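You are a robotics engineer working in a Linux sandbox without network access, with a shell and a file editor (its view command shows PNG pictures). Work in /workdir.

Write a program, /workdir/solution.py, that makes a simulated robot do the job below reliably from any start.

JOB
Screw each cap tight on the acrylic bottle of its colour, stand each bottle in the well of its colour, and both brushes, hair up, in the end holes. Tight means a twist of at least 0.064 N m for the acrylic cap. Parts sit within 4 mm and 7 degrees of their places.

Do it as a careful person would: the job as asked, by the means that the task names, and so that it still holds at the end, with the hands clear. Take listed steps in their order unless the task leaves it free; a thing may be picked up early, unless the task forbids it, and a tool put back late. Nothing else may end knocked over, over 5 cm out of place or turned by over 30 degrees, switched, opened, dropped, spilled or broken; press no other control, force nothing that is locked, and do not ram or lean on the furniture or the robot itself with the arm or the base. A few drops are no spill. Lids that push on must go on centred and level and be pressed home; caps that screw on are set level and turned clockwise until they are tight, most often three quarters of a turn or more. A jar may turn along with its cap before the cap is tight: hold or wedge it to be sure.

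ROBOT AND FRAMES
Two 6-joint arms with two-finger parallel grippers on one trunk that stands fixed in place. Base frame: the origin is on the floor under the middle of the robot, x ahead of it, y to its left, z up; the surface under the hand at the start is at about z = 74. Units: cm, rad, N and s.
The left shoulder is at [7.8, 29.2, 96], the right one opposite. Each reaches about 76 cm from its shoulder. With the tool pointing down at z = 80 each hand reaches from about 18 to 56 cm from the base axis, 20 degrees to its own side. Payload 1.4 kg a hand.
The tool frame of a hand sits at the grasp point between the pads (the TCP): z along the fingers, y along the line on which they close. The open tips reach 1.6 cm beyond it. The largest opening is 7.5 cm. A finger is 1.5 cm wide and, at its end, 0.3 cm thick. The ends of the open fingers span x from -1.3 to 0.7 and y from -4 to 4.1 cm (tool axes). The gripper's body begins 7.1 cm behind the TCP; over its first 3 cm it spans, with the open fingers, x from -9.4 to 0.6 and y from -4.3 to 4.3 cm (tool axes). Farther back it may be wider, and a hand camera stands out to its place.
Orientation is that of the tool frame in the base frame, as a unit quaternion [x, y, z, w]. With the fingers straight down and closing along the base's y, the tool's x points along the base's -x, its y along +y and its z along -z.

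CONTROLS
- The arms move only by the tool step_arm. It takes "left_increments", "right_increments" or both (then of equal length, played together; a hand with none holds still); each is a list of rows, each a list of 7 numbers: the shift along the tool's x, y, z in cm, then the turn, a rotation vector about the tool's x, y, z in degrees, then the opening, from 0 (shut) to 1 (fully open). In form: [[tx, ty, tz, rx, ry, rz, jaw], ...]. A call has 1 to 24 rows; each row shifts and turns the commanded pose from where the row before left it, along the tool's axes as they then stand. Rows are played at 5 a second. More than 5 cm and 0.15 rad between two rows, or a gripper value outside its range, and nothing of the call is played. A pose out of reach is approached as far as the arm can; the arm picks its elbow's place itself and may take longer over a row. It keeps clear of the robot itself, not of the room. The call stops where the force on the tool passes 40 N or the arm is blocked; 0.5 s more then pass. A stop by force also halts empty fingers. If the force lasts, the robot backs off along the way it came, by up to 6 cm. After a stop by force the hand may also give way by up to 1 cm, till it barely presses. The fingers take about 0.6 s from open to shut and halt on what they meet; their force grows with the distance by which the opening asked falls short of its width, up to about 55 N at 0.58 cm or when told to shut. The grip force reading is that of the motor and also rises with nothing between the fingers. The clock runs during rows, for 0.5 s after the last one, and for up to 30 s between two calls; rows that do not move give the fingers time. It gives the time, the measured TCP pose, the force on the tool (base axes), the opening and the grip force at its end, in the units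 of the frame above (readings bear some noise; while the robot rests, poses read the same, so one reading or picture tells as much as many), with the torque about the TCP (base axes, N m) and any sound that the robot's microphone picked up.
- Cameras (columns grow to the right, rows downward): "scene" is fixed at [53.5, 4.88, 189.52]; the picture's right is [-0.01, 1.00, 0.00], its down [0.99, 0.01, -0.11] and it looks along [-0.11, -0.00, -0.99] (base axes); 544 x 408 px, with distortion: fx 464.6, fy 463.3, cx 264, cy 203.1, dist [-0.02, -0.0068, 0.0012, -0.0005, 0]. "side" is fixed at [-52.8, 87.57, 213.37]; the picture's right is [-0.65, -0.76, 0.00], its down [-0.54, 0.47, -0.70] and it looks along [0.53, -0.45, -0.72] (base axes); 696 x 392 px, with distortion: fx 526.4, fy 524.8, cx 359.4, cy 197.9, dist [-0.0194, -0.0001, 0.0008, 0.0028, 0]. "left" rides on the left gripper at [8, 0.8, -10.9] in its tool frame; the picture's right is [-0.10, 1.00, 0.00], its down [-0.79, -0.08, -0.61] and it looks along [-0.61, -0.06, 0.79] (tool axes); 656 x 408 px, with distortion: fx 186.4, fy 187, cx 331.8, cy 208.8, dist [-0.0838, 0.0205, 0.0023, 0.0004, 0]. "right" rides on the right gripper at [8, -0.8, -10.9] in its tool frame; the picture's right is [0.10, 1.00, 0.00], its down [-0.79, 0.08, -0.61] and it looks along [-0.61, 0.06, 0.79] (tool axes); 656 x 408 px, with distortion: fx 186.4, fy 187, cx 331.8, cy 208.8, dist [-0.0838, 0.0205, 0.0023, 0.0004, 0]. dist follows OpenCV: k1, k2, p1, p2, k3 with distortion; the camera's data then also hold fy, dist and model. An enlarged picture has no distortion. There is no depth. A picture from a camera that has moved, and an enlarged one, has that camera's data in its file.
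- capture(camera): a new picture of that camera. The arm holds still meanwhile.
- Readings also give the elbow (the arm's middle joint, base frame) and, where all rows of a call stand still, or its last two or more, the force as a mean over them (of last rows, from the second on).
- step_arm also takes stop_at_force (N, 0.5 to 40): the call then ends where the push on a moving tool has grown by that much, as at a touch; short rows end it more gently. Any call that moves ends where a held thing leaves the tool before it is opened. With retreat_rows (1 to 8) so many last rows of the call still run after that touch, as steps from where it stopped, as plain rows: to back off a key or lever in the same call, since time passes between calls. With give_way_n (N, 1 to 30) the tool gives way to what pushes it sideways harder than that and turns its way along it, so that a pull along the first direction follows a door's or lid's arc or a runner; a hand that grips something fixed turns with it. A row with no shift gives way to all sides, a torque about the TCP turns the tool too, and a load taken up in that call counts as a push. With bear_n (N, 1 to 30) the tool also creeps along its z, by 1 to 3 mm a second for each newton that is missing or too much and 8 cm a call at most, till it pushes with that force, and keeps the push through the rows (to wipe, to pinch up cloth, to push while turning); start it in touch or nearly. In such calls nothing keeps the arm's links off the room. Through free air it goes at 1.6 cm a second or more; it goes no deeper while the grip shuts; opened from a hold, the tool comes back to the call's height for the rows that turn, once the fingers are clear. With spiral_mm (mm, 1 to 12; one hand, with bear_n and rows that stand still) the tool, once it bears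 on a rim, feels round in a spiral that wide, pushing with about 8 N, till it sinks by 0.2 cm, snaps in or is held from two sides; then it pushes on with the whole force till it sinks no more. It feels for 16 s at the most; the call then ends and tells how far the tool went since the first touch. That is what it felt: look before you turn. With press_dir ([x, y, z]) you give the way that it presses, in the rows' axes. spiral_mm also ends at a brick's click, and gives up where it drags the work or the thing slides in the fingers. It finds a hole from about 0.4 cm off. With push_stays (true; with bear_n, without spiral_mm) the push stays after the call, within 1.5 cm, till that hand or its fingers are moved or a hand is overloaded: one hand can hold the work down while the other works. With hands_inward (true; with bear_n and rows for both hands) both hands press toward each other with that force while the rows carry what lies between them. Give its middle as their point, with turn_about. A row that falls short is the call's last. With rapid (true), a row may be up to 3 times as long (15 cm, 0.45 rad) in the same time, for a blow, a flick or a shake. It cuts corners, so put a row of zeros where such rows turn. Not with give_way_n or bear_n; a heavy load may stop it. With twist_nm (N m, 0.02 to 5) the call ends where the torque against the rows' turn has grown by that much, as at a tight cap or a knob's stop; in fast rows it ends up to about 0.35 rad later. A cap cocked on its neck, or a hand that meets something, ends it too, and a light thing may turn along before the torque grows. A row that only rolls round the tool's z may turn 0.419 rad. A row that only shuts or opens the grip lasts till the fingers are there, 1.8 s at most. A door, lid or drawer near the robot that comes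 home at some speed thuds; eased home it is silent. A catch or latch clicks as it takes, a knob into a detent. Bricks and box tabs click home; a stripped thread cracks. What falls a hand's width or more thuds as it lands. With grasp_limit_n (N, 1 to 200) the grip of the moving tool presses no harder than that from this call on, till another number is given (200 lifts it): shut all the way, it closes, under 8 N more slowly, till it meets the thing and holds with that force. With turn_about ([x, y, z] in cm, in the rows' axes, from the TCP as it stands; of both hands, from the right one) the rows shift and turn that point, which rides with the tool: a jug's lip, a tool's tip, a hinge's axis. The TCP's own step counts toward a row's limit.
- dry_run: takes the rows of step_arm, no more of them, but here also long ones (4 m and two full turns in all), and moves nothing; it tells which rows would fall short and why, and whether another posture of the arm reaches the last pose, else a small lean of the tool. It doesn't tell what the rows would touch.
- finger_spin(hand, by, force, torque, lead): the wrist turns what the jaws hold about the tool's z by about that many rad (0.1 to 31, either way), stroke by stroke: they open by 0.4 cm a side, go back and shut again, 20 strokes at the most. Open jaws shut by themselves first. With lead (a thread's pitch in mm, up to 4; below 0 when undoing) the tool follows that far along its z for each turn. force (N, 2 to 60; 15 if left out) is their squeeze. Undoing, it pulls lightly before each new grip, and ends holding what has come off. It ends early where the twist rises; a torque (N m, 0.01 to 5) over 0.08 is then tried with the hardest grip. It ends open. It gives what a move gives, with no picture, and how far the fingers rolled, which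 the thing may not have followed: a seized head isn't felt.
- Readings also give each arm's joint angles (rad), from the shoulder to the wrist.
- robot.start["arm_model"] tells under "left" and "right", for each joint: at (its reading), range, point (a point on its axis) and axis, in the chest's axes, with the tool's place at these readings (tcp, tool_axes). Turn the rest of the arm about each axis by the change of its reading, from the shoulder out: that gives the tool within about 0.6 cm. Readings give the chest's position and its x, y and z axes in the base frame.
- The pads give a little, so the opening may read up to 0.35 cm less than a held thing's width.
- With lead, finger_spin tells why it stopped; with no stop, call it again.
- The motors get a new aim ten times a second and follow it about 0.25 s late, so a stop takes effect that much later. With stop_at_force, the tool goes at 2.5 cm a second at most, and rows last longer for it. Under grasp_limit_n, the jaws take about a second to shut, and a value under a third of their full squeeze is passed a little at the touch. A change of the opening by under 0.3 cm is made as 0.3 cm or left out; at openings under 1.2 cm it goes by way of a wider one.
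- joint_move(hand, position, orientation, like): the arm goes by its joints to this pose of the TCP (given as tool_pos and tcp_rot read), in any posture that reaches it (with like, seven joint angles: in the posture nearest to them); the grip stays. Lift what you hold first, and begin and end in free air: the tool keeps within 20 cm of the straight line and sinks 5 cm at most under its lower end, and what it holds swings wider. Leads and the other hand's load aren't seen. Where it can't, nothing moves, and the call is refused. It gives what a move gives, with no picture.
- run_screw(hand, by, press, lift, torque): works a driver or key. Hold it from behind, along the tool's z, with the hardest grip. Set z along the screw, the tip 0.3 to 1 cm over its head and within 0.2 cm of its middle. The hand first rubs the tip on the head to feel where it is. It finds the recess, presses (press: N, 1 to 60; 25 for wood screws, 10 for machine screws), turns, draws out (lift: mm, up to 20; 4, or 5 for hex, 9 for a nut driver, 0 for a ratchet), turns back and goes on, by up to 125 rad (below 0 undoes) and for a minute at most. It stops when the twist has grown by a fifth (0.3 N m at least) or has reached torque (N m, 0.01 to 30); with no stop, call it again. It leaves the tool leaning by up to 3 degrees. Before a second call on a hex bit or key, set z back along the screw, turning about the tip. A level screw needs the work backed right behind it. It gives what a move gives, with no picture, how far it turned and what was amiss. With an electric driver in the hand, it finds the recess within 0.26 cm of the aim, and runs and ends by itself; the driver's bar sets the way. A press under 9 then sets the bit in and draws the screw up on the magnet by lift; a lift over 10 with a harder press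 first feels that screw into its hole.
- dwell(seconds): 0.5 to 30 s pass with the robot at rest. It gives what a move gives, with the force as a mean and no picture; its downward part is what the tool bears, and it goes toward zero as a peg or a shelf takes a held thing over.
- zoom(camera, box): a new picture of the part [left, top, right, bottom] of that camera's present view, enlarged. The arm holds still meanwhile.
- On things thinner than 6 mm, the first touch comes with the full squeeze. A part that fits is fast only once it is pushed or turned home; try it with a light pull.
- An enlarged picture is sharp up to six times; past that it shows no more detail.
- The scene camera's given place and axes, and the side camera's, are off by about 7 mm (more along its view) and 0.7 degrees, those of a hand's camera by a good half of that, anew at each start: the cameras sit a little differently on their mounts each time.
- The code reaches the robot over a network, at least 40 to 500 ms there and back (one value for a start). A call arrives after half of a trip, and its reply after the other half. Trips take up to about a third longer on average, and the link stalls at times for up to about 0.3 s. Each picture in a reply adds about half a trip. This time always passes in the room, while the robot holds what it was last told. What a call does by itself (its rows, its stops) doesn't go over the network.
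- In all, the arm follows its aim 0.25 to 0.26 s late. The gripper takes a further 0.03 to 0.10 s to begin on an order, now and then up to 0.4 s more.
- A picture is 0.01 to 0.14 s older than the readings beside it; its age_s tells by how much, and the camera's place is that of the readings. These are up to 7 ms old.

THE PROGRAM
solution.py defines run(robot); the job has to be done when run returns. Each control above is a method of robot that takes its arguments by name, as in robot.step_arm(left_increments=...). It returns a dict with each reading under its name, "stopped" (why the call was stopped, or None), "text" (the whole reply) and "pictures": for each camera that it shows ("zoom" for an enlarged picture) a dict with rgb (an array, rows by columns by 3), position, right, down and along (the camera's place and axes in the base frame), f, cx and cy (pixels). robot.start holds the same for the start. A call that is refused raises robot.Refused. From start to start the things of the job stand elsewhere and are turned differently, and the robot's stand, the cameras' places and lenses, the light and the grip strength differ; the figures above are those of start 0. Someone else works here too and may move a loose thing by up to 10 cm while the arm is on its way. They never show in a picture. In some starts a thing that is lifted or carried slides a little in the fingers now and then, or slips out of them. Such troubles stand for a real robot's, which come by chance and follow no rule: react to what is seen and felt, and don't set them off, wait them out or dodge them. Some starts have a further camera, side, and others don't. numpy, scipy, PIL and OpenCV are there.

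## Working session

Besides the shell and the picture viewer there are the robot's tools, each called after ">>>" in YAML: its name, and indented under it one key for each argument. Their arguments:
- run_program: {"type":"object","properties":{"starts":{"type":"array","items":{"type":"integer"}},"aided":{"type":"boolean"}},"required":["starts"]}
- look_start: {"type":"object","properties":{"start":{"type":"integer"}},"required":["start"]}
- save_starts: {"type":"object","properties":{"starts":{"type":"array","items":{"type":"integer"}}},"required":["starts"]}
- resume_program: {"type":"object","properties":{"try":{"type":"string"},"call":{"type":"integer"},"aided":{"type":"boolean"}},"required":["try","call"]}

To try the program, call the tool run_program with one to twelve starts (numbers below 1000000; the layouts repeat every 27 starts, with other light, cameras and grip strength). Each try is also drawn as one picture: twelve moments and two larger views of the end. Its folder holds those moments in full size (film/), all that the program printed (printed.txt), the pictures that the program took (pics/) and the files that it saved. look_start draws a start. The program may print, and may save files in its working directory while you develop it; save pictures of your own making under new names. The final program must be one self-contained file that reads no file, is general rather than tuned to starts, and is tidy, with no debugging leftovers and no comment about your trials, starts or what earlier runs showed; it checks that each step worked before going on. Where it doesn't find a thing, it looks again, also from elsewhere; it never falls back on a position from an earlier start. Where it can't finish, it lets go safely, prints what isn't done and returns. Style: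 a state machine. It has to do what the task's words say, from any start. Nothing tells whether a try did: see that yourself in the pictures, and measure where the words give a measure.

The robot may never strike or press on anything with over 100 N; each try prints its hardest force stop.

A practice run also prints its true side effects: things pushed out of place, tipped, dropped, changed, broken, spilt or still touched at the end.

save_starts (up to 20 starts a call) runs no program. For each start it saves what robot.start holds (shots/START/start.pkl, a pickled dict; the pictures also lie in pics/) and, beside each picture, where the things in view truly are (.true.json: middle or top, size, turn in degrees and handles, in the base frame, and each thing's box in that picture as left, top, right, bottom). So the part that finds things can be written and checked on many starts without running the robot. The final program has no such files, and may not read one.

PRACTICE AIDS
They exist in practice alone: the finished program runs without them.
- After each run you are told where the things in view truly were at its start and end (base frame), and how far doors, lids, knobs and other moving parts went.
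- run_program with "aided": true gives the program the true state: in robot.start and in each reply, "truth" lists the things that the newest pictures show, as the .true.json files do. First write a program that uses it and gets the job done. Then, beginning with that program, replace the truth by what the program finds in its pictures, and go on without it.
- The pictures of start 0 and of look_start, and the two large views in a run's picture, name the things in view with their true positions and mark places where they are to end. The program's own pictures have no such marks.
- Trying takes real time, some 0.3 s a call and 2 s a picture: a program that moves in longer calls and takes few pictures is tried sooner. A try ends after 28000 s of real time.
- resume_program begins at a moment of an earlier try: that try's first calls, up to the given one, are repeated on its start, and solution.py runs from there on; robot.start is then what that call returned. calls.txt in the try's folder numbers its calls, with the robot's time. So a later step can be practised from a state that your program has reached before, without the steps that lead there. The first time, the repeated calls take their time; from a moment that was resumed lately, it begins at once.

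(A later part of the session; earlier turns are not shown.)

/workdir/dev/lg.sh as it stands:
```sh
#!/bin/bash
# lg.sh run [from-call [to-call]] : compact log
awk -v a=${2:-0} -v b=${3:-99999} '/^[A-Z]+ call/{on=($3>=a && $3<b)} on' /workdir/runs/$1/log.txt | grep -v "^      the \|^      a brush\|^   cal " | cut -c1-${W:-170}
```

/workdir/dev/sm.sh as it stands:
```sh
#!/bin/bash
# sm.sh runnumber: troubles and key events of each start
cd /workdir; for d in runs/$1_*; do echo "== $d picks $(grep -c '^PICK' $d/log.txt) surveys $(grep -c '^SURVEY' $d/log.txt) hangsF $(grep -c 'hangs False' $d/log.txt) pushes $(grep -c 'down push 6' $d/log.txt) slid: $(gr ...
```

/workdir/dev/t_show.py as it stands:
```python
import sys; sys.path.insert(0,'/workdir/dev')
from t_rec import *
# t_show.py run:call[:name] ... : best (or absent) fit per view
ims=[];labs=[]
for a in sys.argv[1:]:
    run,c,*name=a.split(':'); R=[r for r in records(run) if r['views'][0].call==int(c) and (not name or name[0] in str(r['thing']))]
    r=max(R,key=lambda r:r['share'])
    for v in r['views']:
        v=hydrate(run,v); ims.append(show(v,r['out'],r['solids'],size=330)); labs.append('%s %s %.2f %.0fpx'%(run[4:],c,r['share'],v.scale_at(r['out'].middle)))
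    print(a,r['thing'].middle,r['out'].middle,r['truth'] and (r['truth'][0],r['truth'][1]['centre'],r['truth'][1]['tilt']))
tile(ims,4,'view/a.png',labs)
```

```bash
cd /workdir; W=190 dev/lg.sh 026_start20 566 720 | head -120; tail -qn1 runs/026_*/printed.txt
```

```text
CHOOSE call 566 t 1204 cpu 151 
PICK call 566 t 1204 cpu 151 the cap of well 4 left cost 1.71 lean 0 held 0 from [36.42 10.18 75.67] -> [33.46 28.   82.95] ONTO
      fit #574 cap L2.12 sp 0.25 share 0.79 n 53/67 paint 0.86 d [-0.   -0.35 -0.11] err [ 0.21 -0.29 -0.05] tilt 0.2/0
      fit #576 cap L2.12 sp 0.25 share 0.88 n 59/67 paint 0.86 d [-0.04 -0.   -0.17] err [ 0.17 -0.3  -0.11] tilt 0.3/0
      settle 0.08/0.09 n577
      closed gap 2.66 off [ 0.04 -0.06  0.05]
PLACE call 578 t 1230 cpu 152 
      fit #580 cap L2.12 sp 0.10 share 0.77 n 42/43+15/31 paint 0.86 d [-0.14 -0.07 -0.05] err [ 0.45  0.05 -0.16] tilt 0.3/0
      fit #580 cap L2.12 sp 0.50 share 0.85 n 40/43+20/28 paint 0.89 d [-0.43 -0.08  0.3 ] err [0.16 0.03 0.19] tilt 6.4/0
    load [ 0.21 -0.07  1.29] [-0.  0. -1.] slid 0.17
      fit #583 cap L2.12 sp 0.10 share 0.68 n 37/44+13/29 paint 0.86 d [-0.02 -0.04  0.06] err [ 0.29  0.08 -0.07] tilt 0.3/0
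      fit #583 cap L2.12 sp 0.50 share 0.83 n 40/44+19/27 paint 0.86 d [-0.2  -0.02  0.32] err [0.11 0.1  0.19] tilt 5.7/0
    load [ 0.42 -0.09  0.97] [ 0.1  0.  -1. ] slid 0.45
      fit #583 bottle L8.82 sp 0.25 share 0.62 n 50/81 paint 0.57 d [0.2  0.01 0.02] err [0.33 0.05 0.02] tilt 0.9/0
      fit #583 bottle L8.82 sp 0.80 share 0.78 n 62/79 paint 0.57 d [ 0.22 -0.01 -0.01] err [ 0.35  0.03 -0.01] tilt 0.8/0
      settle 0.14/0.15 n585
      fit #586 cap L2.12 sp 0.10 share 0.86 n 39/44+21/26 paint 0.86 d [-0.02  0.   -0.  ] err [0.08 0.12 0.15] tilt 0.1/6
      fit #586 cap L2.12 sp 0.50 share 0.86 n 39/44+22/27 paint 0.86 d [-0.02  0.   -0.  ] err [0.08 0.12 0.15] tilt 0.1/6
    load [ 0.44 -0.09  0.98] [ 0.1   0.   -0.99] slid 0.03
      fit #586 bottle L8.82 sp 0.25 share 0.88 n 56/64 paint 0.44 d [-0.16  0.1   0.02] err [0.25 0.14 0.02] tilt 0.6/0
      settle 0.06/0.07 n588
      down push 0: off [0.01 0.   0.35] F [ 1.4 -0.6 11.6]
      down push 6: off [-0.2   0.02  0.17] F [ 0.9  0.  14.2]
      settle 0.06/0.07 n591
      down push 0: off [-0.62 -0.04  0.38] F [-1.   0.1  8.5]
      down push 6: off [-1.33  0.05  0.42] F [ 0.2  0.5 11.2]
      settle 0.07/0.07 n597
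      down push 0: off [ 0.    0.01 -0.01] F [-0.6 -0.8  2.6]
      down push 6: off [ 0.05 -0.03  0.03] F [-3.   0.4  8.7]
      fit #602 bottle L8.82 sp 0.10 share 0.43 n 13/50+47/88 paint 0.28 d [0.27 0.08 0.15] err [-0.28 -0.58 -1.23] tilt 0.3/8
      fit #602 bottle L8.82 sp 0.10 share 0.46 n 11/40+32/54 paint 0.46 d [ 0.13 -0.16 -0.  ] err [-0.44 -0.01  0.01] tilt 1.5/8
    hangs False ([34.8, 30.6, 80.4], -51.0, 8)
      fit #606 bottle L8.82 sp 0.10 share 0.40 n 12/69+50/87 paint 0.30 d [-0.02  0.24  0.02] err [-0.57  0.38 -4.06] tilt 1.3/8
      fit #606 bottle L8.82 sp 0.10 share 0.43 n 11/39+29/53 paint 0.54 d [ 0.11 -0.13  0.01] err [-0.42 -0.01  0.05] tilt 2.1/8
    hangs False ([34.8, 29.8, 83.1], -50.0, 8)
      fit #608 cap L2.12 sp 0.10 share 0.66 n 31/49+19/27 paint 0.88 d [-0.1  -0.06 -0.02] err [0.04 0.07 0.01] tilt 1.7/8
      fit #608 cap L2.12 sp 0.50 share 0.72 n 34/48+21/28 paint 0.78 d [-0.03 -0.04 -0.03] err [0.11 0.09 0.  ] tilt 12.7/8
      fit #608 cap L2.12 sp 0.10 share 0.60 n 29/48 paint 0.86 d [-0.14 -0.05  0.01] err [0.   0.07 0.04] tilt 1.1/8
      fit #608 cap L2.12 sp 0.50 share 0.84 n 38/45 paint 0.86 d [-0.12 -0.01  0.2 ] err [0.03 0.11 0.23] tilt 13.1/8
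    load [ 0.58 -0.1   0.79] [ 0.32  0.   -0.95] slid 0.39
      fit #608 bottle L8.82 sp 0.25 share 0.24 n 17/71 paint 0.00 d [0.25 0.41 0.02] err [-0.26  0.56 -4.08] tilt 0.4/8
      fit #608 bottle L8.82 sp 0.80 share 0.32 n 23/72 paint 0.00 d [-0.97  1.64  0.  ] err [-1.48  1.8  -4.1 ] tilt 0.4/8
      fit #608 bottle L8.82 sp 0.25 share 0.36 n 20/73+38/88 paint 0.00 d [0.25 0.47 0.02] err [-0.26  0.63 -4.08] tilt 0.5/8
  !!! Trouble('the bottle of well 4 is not to be seen where it should be') 
RECOVER call 610 t 1273 cpu 156 
      fit #613 cap L2.12 sp 0.10 share 0.82 n 34/44+25/28 paint 0.88 d [0.03 0.03 0.01] err [-0.07 -0.1   0.34] tilt 24.4/19
      fit #613 cap L2.12 sp 0.50 share 0.79 n 33/43+22/27 paint 0.86 d [ 0.07  0.02 -0.03] err [-0.03 -0.12  0.3 ] tilt 25.2/19
    load [ 0.55 -0.07  0.78] [ 0.33  0.   -0.94] slid 0.05
      fit #616 cap L2.12 sp 0.10 share 0.47 n 19/47+14/23 paint 0.50 d [-0.03 -0.06  0.11] err [-0.04 -0.02  0.26] tilt 23.4/64
      fit #616 cap L2.12 sp 0.50 share 0.75 n 30/35+22/34 paint 0.90 d [-0.05  0.02  0.02] err [-0.06  0.07  0.17] tilt 56.3/64
    load [ 0.6  -0.05  0.75] [ 0.78  0.   -0.63] slid 0.61
  !!! Trouble("the left arm can't reach that far") 
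RECOVER call 617 t 1286 cpu 157 
      fit #621 cap L2.12 sp 0.10 share 0.81 n 41/41+17/31 paint 0.88 d [-0.1  -0.05 -0.03] err [0.21 0.24 0.39] tilt 25.4/33
      fit #621 cap L2.12 sp 0.50 share 0.86 n 36/39+20/26 paint 0.88 d [-0.09 -0.04 -0.33] err [0.23 0.25 0.08] tilt 31.5/33
    load [0.63 0.05 0.8 ] [ 0.78  0.01 -0.62] slid 0.12
      fit #624 cap L2.12 sp 0.10 share 0.43 n 16/43+13/24 paint 0.50 d [-0.03 -0.01 -0.01] err [0.14 0.47 0.18] tilt 22.2/58
      fit #624 cap L2.12 sp 0.50 share 0.69 n 29/45+20/26 paint 0.90 d [ 0.01 -0.08 -0.51] err [ 0.18  0.4  -0.32] tilt 53.7/58
    load [0.45 0.04 1.28] [ 0.99  0.01 -0.11] slid 1.03
  !!! Trouble("the left arm can't reach that far") 
RECOVER call 625 t 1300 cpu 159 
      fit #629 cap L2.12 sp 0.10 share 0.79 n 35/47+31/37 paint 0.64 d [ 0.11 -0.15  0.09] err [ 0.26 -0.04 -0.04] tilt 90.1/97
      fit #629 cap L2.12 sp 0.50 share 0.94 n 47/48+34/38 paint 0.66 d [ 0.05 -0.19  0.13] err [ 0.21 -0.07 -0.01] tilt 97.3/97
    load [ 0.39 -0.15  1.16] [1.   0.01 0.01] slid 0.33
      fit #632 cap L2.12 sp 0.10 share 0.85 n 41/48+28/33 paint 0.71 d [ 0.03  0.   -0.  ] err [ 0.22  0.   -0.09] tilt 97.7/97
      fit #632 cap L2.12 sp 0.50 share 0.83 n 42/50+27/33 paint 0.72 d [ 0.01 -0.    0.03] err [ 0.2  -0.   -0.06] tilt 97.8/97
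    load [ 0.36 -0.14  1.17] [1.   0.01 0.02] slid 0.03
      settle 0.16/0.20 n634
      down push 0: off [0.02 0.02 0.26] F [-7.   0.6  4.6]
      fit #638 cap L2.12 sp 0.15 share 0.89 n 54/61 paint 0.86 d [ 0.09 -0.16  0.27] err [ 0.39  0.04 -0.02] tilt 91.2/90
    placed the cap of well 4 [51.49 22.   76.3 ]  ([50.7, 23.8, 76.3], 88.0, 90) None
SURVEY call 638 t 1325 cpu 161 
      stand #641 (array([-0.04, -0.01,  0.01]), np.float64(0.03))
CHOOSE call 674 t 1385 cpu 175 
PICK call 674 t 1385 cpu 177 the bottle of well 4 left cost 5.14 lean 25 held 70 from [54.16 21.86 76.43] -> [36.35 30.22 74.6 ] 
      fit #679 bottle L8.82 sp 0.15 share 0.62 n 56/90 paint 0.10 d [ 0.42 -0.15 -0.  ] err [ 0.37 -0.08  0.13] tilt 84.7/90
      fit #679 bottle L10.45 sp 0.15 share 0.88 n 91/103 paint 0.64 d [ 0.18 -0.14 -0.22] err [ 0.13 -0.07 -0.1 ] tilt 90.1/90
      fit #679 bottle L10.25 sp 0.15 share 0.82 n 85/104 paint 0.68 d [-0.06 -0.13 -0.25] err [-0.11 -0.06 -0.14] tilt 89.2/90
      fit #679 bottle L10.05 sp 0.15 share 0.85 n 89/105 paint 0.70 d [-0.19 -0.13 -0.17] err [-0.23 -0.07 -0.03] tilt 91.2/90
      fit #679 bottle L9.85 sp 0.15 share 0.81 n 85/105 paint 0.73 d [-0.4  -0.12 -0.22] err [-0.44 -0.06 -0.08] tilt 90.6/90
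      settle 0.08/0.09 n680
      closed gap 2.62 off [-0.01 -0.1  -0.03]
PLACE call 681 t 1414 cpu 179 
  !!! Trouble("the left arm can't come down there") 
RECOVER call 681 t 1414 cpu 179 
      fit #684 bottle L10.45 sp 0.10 share 0.85 n 52/59+46/56 paint 0.54 d [ 0.06 -0.04  0.09] err [-0.02  0.18  0.11] tilt 89.3/89
      fit #684 bottle L10.45 sp 0.50 share 0.88 n 53/59+48/56 paint 0.54 d [ 0.09 -0.02  0.08] err [0.01 0.2  0.1 ] tilt 89.2/89
    load [-4.06  0.01  2.28] [ 0.94 -0.02 -0.35] slid 0.15
      fit #687 bottle L10.45 sp 0.10 share 0.86 n 48/58+48/54 paint 0.49 d [ 0.01  0.04 -0.02] err [0.07 0.13 0.1 ] tilt 88.8/89
      fit #687 bottle L10.45 sp 0.50 share 0.87 n 49/58+48/54 paint 0.47 d [-0.01  0.06 -0.01] err [0.05 0.16 0.11] tilt 88.8/89
    load [-4.03  0.04  2.29] [ 0.93 -0.03 -0.36] slid 0.13
      settle 0.13/0.20 n689
      down push 0: off [-0.06 -0.11  0.1 ] F [-5.1  0.6  3.1]
      fit #693 bottle L8.82 sp 0.15 share 0.50 n 44/88 paint 0.31 d [ 0.48 -0.51  0.22] err [ 0.49 -0.32  0.27] tilt 85.0/90
      fit #693 bottle L10.45 sp 0.15 share 0.89 n 80/90 paint 0.72 d [ 0.19 -0.1   0.09] err [0.2  0.09 0.14] tilt 90.4/90
      fit #693 bottle L10.25 sp 0.15 share 0.92 n 84/91 paint 0.74 d [0.06 0.04 0.12] err [0.08 0.23 0.18] tilt 90.9/90
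      fit #693 bottle L10.05 sp 0.15 share 0.92 n 84/91 paint 0.73 d [-0.06  0.17  0.15] err [-0.05  0.36  0.22] tilt 91.4/90
      fit #693 bottle L9.85 sp 0.15 share 0.89 n 80/90 paint 0.71 d [-0.2   0.33  0.2 ] err [-0.18  0.52  0.26] tilt 92.0/90
    placed the bottle of well 4 [60.02 16.59 76.55]  ([57.5, 21.3, 76.3], -135.0, 90) None
SURVEY call 693 t 1434 cpu 181 
      stand #695 (array([-0.05, -0.01,  0.02]), np.float64(0.03))
calls 1148 t 2188.1 cpu 226
calls 52 t 54.8 cpu 0
calls 1180 t 2346.9 cpu 224
calls 1204 t 2317.6 cpu 231
calls 1446 t 2688.0 cpu 263
calls 1303 t 2634.0 cpu 253
calls 1006 t 2120.0 cpu 195
calls 897 t 1836.2 cpu 176
calls 52 t 44.1 cpu 0
TIGHTEN: the cap of well 5 is no longer where it was
```

```bash
cd /workdir; dev/sm.sh 026; grep -h "down push 6" runs/026_*/log.txt | awk '{print}' | wc -l
```

```text
== runs/026_start10 picks 1 surveys 1 hangsF 0 pushes 3 slid:  
== runs/026_start12 picks 24 surveys 2 hangsF 0 pushes 15 slid:  calls 1148 t 2188.1 cpu 226
   PLACE 88:       ABSENT #90 the cap of well 4 share 0.49 n 33 paint 0.00
   PLACE 88:   !!! Trouble('the cap of well 4 is no longer where it was') 
== runs/026_start14 picks 0 surveys 0 hangsF 0 pushes 0 slid:  calls 52 t 54.8 cpu 0
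   START 0:   !!! Refused('1.0026666666666666 is not a number from 0 to 1') Traceback (most recent call last):
   START 4:   !!! Refused('1.0026666666666666 is not a number from 0 to 1') Traceback (most recent call last):
   START 8:   !!! Refused('1.0026666666666666 is not a number from 0 to 1') Traceback (most recent call last):
   START 12:   !!! Refused('1.0026666666666666 is not a number from 0 to 1') Traceback (most recent call last):
   START 16:   !!! Refused('1.0026666666666666 is not a number from 0 to 1') Traceback (most recent call last):
   START 20:   !!! Refused('1.0026666666666666 is not a number from 0 to 1') Traceback (most recent call last):
   START 24:   !!! Refused('1.0026666666666666 is not a number from 0 to 1') Traceback (most recent call last):
   START 28:   !!! Refused('1.0026666666666666 is not a number from 0 to 1') Traceback (most recent call last):
   START 32:   !!! Refused('1.0026666666666666 is not a number from 0 to 1') Traceback (most recent call last):
   START 36:   !!! Refused('1.0026666666666666 is not a number from 0 to 1') Traceback (most recent call last):
   START 40:   !!! Refused('1.0026666666666666 is not a number from 0 to 1') Traceback (most recent call last):
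   START 44:   !!! Refused('1.0026666666666666 is not a number from 0 to 1') Traceback (most recent call last):
   START 48:   !!! Refused('1.0026666666666666 is not a number from 0 to 1') Traceback (most recent call last):
   FINISH 50:   !!! Refused('1.0026666666666666 is not a number from 0 to 1') Traceback (most recent call last):
== runs/026_start15 picks 24 surveys 2 hangsF 0 pushes 15 slid:  calls 1180 t 2346.9 cpu 224
   PLACE 1013:       ABSENT #1015 the bottle of well 1 share 0.43 n 25 paint 0.25
   PLACE 1013:   !!! Trouble('the bottle of well 1 is no longer where it was') 
== runs/026_start17 picks 23 surveys 3 hangsF 0 pushes 19 slid:  calls 1204 t 2317.6 cpu 231
   PICK 495:   !!! Trouble('the cap of well 4 is not to be seen where it should be') 
   TIGHTEN 600:       ABSENT #602 the bottle of well 4 share 0.48 n 44 paint 0.01
   PICK 669:   !!! Trouble('the cap of well 5 is not to be seen where it should be') 
== runs/026_start18 picks 26 surveys 4 hangsF 4 pushes 24 slid: 0.51 0.81 0.55 1.96 1.54  calls 1446 t 2688.0 cpu 263
   PICK 222:   !!! Trouble('the cap of well 2 is not to be seen where it should be') 
   PLACE 1078:   !!! Trouble('the right arm was stopped: stopped in row 5 (right hand): the held thing left the tool; the commanded pose is now the me
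   PLACE 1272:   !!! Trouble('the right arm was stopped: stopped in row 5 (right hand): the held thing left the tool; the commanded pose is now the me
== runs/026_start19 picks 2 surveys 1 hangsF 0 pushes 0 slid:  
== runs/026_start20 picks 24 surveys 3 hangsF 2 pushes 17 slid: 0.61 1.03 1.39  calls 1303 t 2634.0 cpu 253
   PLACE 578:   !!! Trouble('the bottle of well 4 is not to be seen where it should be') 
   RECOVER 610:   !!! Trouble("the left arm can't reach that far") 
   RECOVER 617:   !!! Trouble("the left arm can't reach that far") 
   PLACE 681:   !!! Trouble("the left arm can't come down there") 
== runs/026_start22 picks 19 surveys 1 hangsF 0 pushes 15 slid: 0.46 0.46  calls 1006 t 2120.0 cpu 195
   TIGHTEN 548:       ABSENT #550 the bottle of well 4 share 0.49 n 45 paint 0.03
== runs/026_start23 picks 16 surveys 1 hangsF 0 pushes 15 slid: 0.52  calls 897 t 1836.2 cpu 176
   TIGHTEN 131:       ABSENT #136 the bottle of well 1 share 0.49 n 44 paint 0.29
   TIGHTEN 515:       ABSENT #517 the bottle of well 4 share 0.48 n 44 paint 0.14
== runs/026_start25 picks 0 surveys 0 hangsF 0 pushes 0 slid:  calls 52 t 44.1 cpu 0
   START 0:   !!! Refused('1.0013333333333334 is not a number from 0 to 1') Traceback (most recent call last):
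   START 4:   !!! Refused('1.0013333333333334 is not a number from 0 to 1') Traceback (most recent call last):
   START 8:   !!! Refused('1.0013333333333334 is not a number from 0 to 1') Traceback (most recent call last):
   START 12:   !!! Refused('1.0013333333333334 is not a number from 0 to 1') Traceback (most recent call last):
   START 16:   !!! Refused('1.0013333333333334 is not a number from 0 to 1') Traceback (most recent call last):
   START 20:   !!! Refused('1.0013333333333334 is not a number from 0 to 1') Traceback (most recent call last):
   START 24:   !!! Refused('1.0013333333333334 is not a number from 0 to 1') Traceback (most recent call last):
   START 28:   !!! Refused('1.0013333333333334 is not a number from 0 to 1') Traceback (most recent call last):
   START 32:   !!! Refused('1.0013333333333334 is not a number from 0 to 1') Traceback (most recent call last):
   START 36:   !!! Refused('1.0013333333333334 is not a number from 0 to 1') Traceback (most recent call last):
   START 40:   !!! Refused('1.0013333333333334 is not a number from 0 to 1') Traceback (most recent call last):
   START 44:   !!! Refused('1.0013333333333334 is not a number from 0 to 1') Traceback (most recent call last):
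   START 48:   !!! Refused('1.0013333333333334 is not a number from 0 to 1') Traceback (most recent call last):
   FINISH 50:   !!! Refused('1.0013333333333334 is not a number from 0 to 1') Traceback (most recent call last):
== runs/026_start3 picks 2 surveys 2 hangsF 0 pushes 3 slid:  TIGHTEN: the cap of well 5 is no longer where it was
   TIGHTEN 153:       ABSENT #155 the cap of well 5 share 0.29 n 17 paint 0.43
   TIGHTEN 153:   !!! Trouble('the cap of well 5 is no longer where it was') 
126
```

```bash
cd /workdir; W=170 dev/lg.sh 026_start3 140 400 | head -30; grep -A14 '^SURVEY' runs/026_start3/log.txt | grep "cap of well 5"; W=170 dev/lg.sh 026_start17 495 500 | head; W=170 dev/lg.sh 026_start17 669 670 | head;  W=170 dev/lg.sh 026_start18 222 223 | head; python3 dev/t_show.py 026_start3:155:"well 5" 026_start12:90:"cap of well 4" 026_start15:1015:"well 1"
```

```text
CHOOSE call 153 t 339 cpu 61 
TIGHTEN call 153 t 339 cpu 61 the bottle of well 1
      ABSENT #155 the cap of well 5 share 0.29 n 17 paint 0.43
  !!! Trouble('the cap of well 5 is no longer where it was') 
RECOVER call 155 t 344 cpu 61 
SURVEY call 156 t 347 cpu 61 
      stand #159 (array([-0.01, -0.01,  0.01]), np.float64(0.01))
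CHOOSE call 495 t 1024 cpu 139 
PICK call 495 t 1024 cpu 142 the cap of well 4 right cost 5.01 lean 5 held 5 from [ 40.59 -37.04  75.68] -> [31.25 11.23 74.6 ] 
      fit #500 cap L2.12 sp 0.25 share 0.06 n 4/67 paint 0.00 d [1.08 0.44 0.06] err [ 1.13 -7.56  0.12] tilt 0.1/0
      fit #500 cap L2.12 sp 0.80 share 0.04 n 3/67 paint 0.00 d [ 1.03  0.64 -0.02] err [ 1.08 -7.36  0.04] tilt 0.0/0
      fit #500 cap L2.12 sp 0.25 share 0.18 n 1/67+20/49 paint 0.00 d [-0.14  0.08 -0.03] err [-0.09 -7.92  0.03] tilt 0.0/0
  !!! Trouble('the cap of well 4 is not to be seen where it should be') 
CHOOSE call 669 t 1366 cpu 167 
PICK call 669 t 1366 cpu 170 the cap of well 5 left cost 4.54 lean 1 held 0 from [43.82 38.67 75.17] -> [41.22  7.15 74.6 ] 
      fit #674 cap L2.12 sp 0.25 share 0.60 n 39/65 paint 0.86 d [-0.04  0.08  0.04] err [ 0.01  0.43 -0.3 ] tilt 0.1/15
      fit #674 cap L2.12 sp 0.80 share 0.55 n 36/65 paint 0.86 d [-0.03  0.08  0.02] err [ 0.01  0.43 -0.31] tilt 0.1/15
      fit #674 cap L2.12 sp 0.25 share 0.61 n 35/65+31/43 paint 0.00 d [-0.09  0.02  0.07] err [-0.04  0.37 -0.27] tilt 0.4/15
  !!! Trouble('the cap of well 5 is not to be seen where it should be') 
CHOOSE call 222 t 429 cpu 81 
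PICK call 222 t 429 cpu 84 the cap of well 2 right cost 5.49 lean 20 held -20 from [ 58.44 -35.31  75.67] -> [38.07  9.07 74.6 ] 
      fit #227 cap L2.12 sp 0.25 share 0.22 n 2/9 paint 0.50 d [ 0.27 -0.14  0.04] err [ 0.33 -0.18  0.1 ] tilt 0.0/0
      fit #227 cap L2.12 sp 0.80 share 0.44 n 4/9 paint 0.50 d [ 0.38 -0.16  0.  ] err [ 0.44 -0.2   0.06] tilt 0.0/0
      fit #227 cap L2.12 sp 0.25 share 0.65 n 4/9+9/11 paint 0.16 d [ 0.23 -0.13  0.05] err [ 0.29 -0.16  0.11] tilt 0.0/0
  !!! Trouble('the cap of well 2 is not to be seen where it should be') Traceback (most recent call last):
  File "/workdir/dev/t_show.py", line 6, in <module>
    run,c,*name=a.split(':'); R=[r for r in records(run) if r['views'][0].call==int(c) and (not name or name[0] in str(r['thing']))]
                                            ~~~~~~~^^^^^
  File "/workdir/dev/t_rec.py", line 18, in records
    def records(run): return unpickle('/workdir/runs/%s/rec.pkl'%run)
                             ~~~~~~~~^^^^^^^^^^^^^^^^^^^^^^^^^^^^^^^^
  File "/workdir/dev/ld.py", line 12, in unpickle
    return Up(open(f,"rb")).load()
              ~~~~^^^^^^^^
FileNotFoundError: [Errno 2] No such file or directory: '/workdir/runs/026_start3/rec.pkl'
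```

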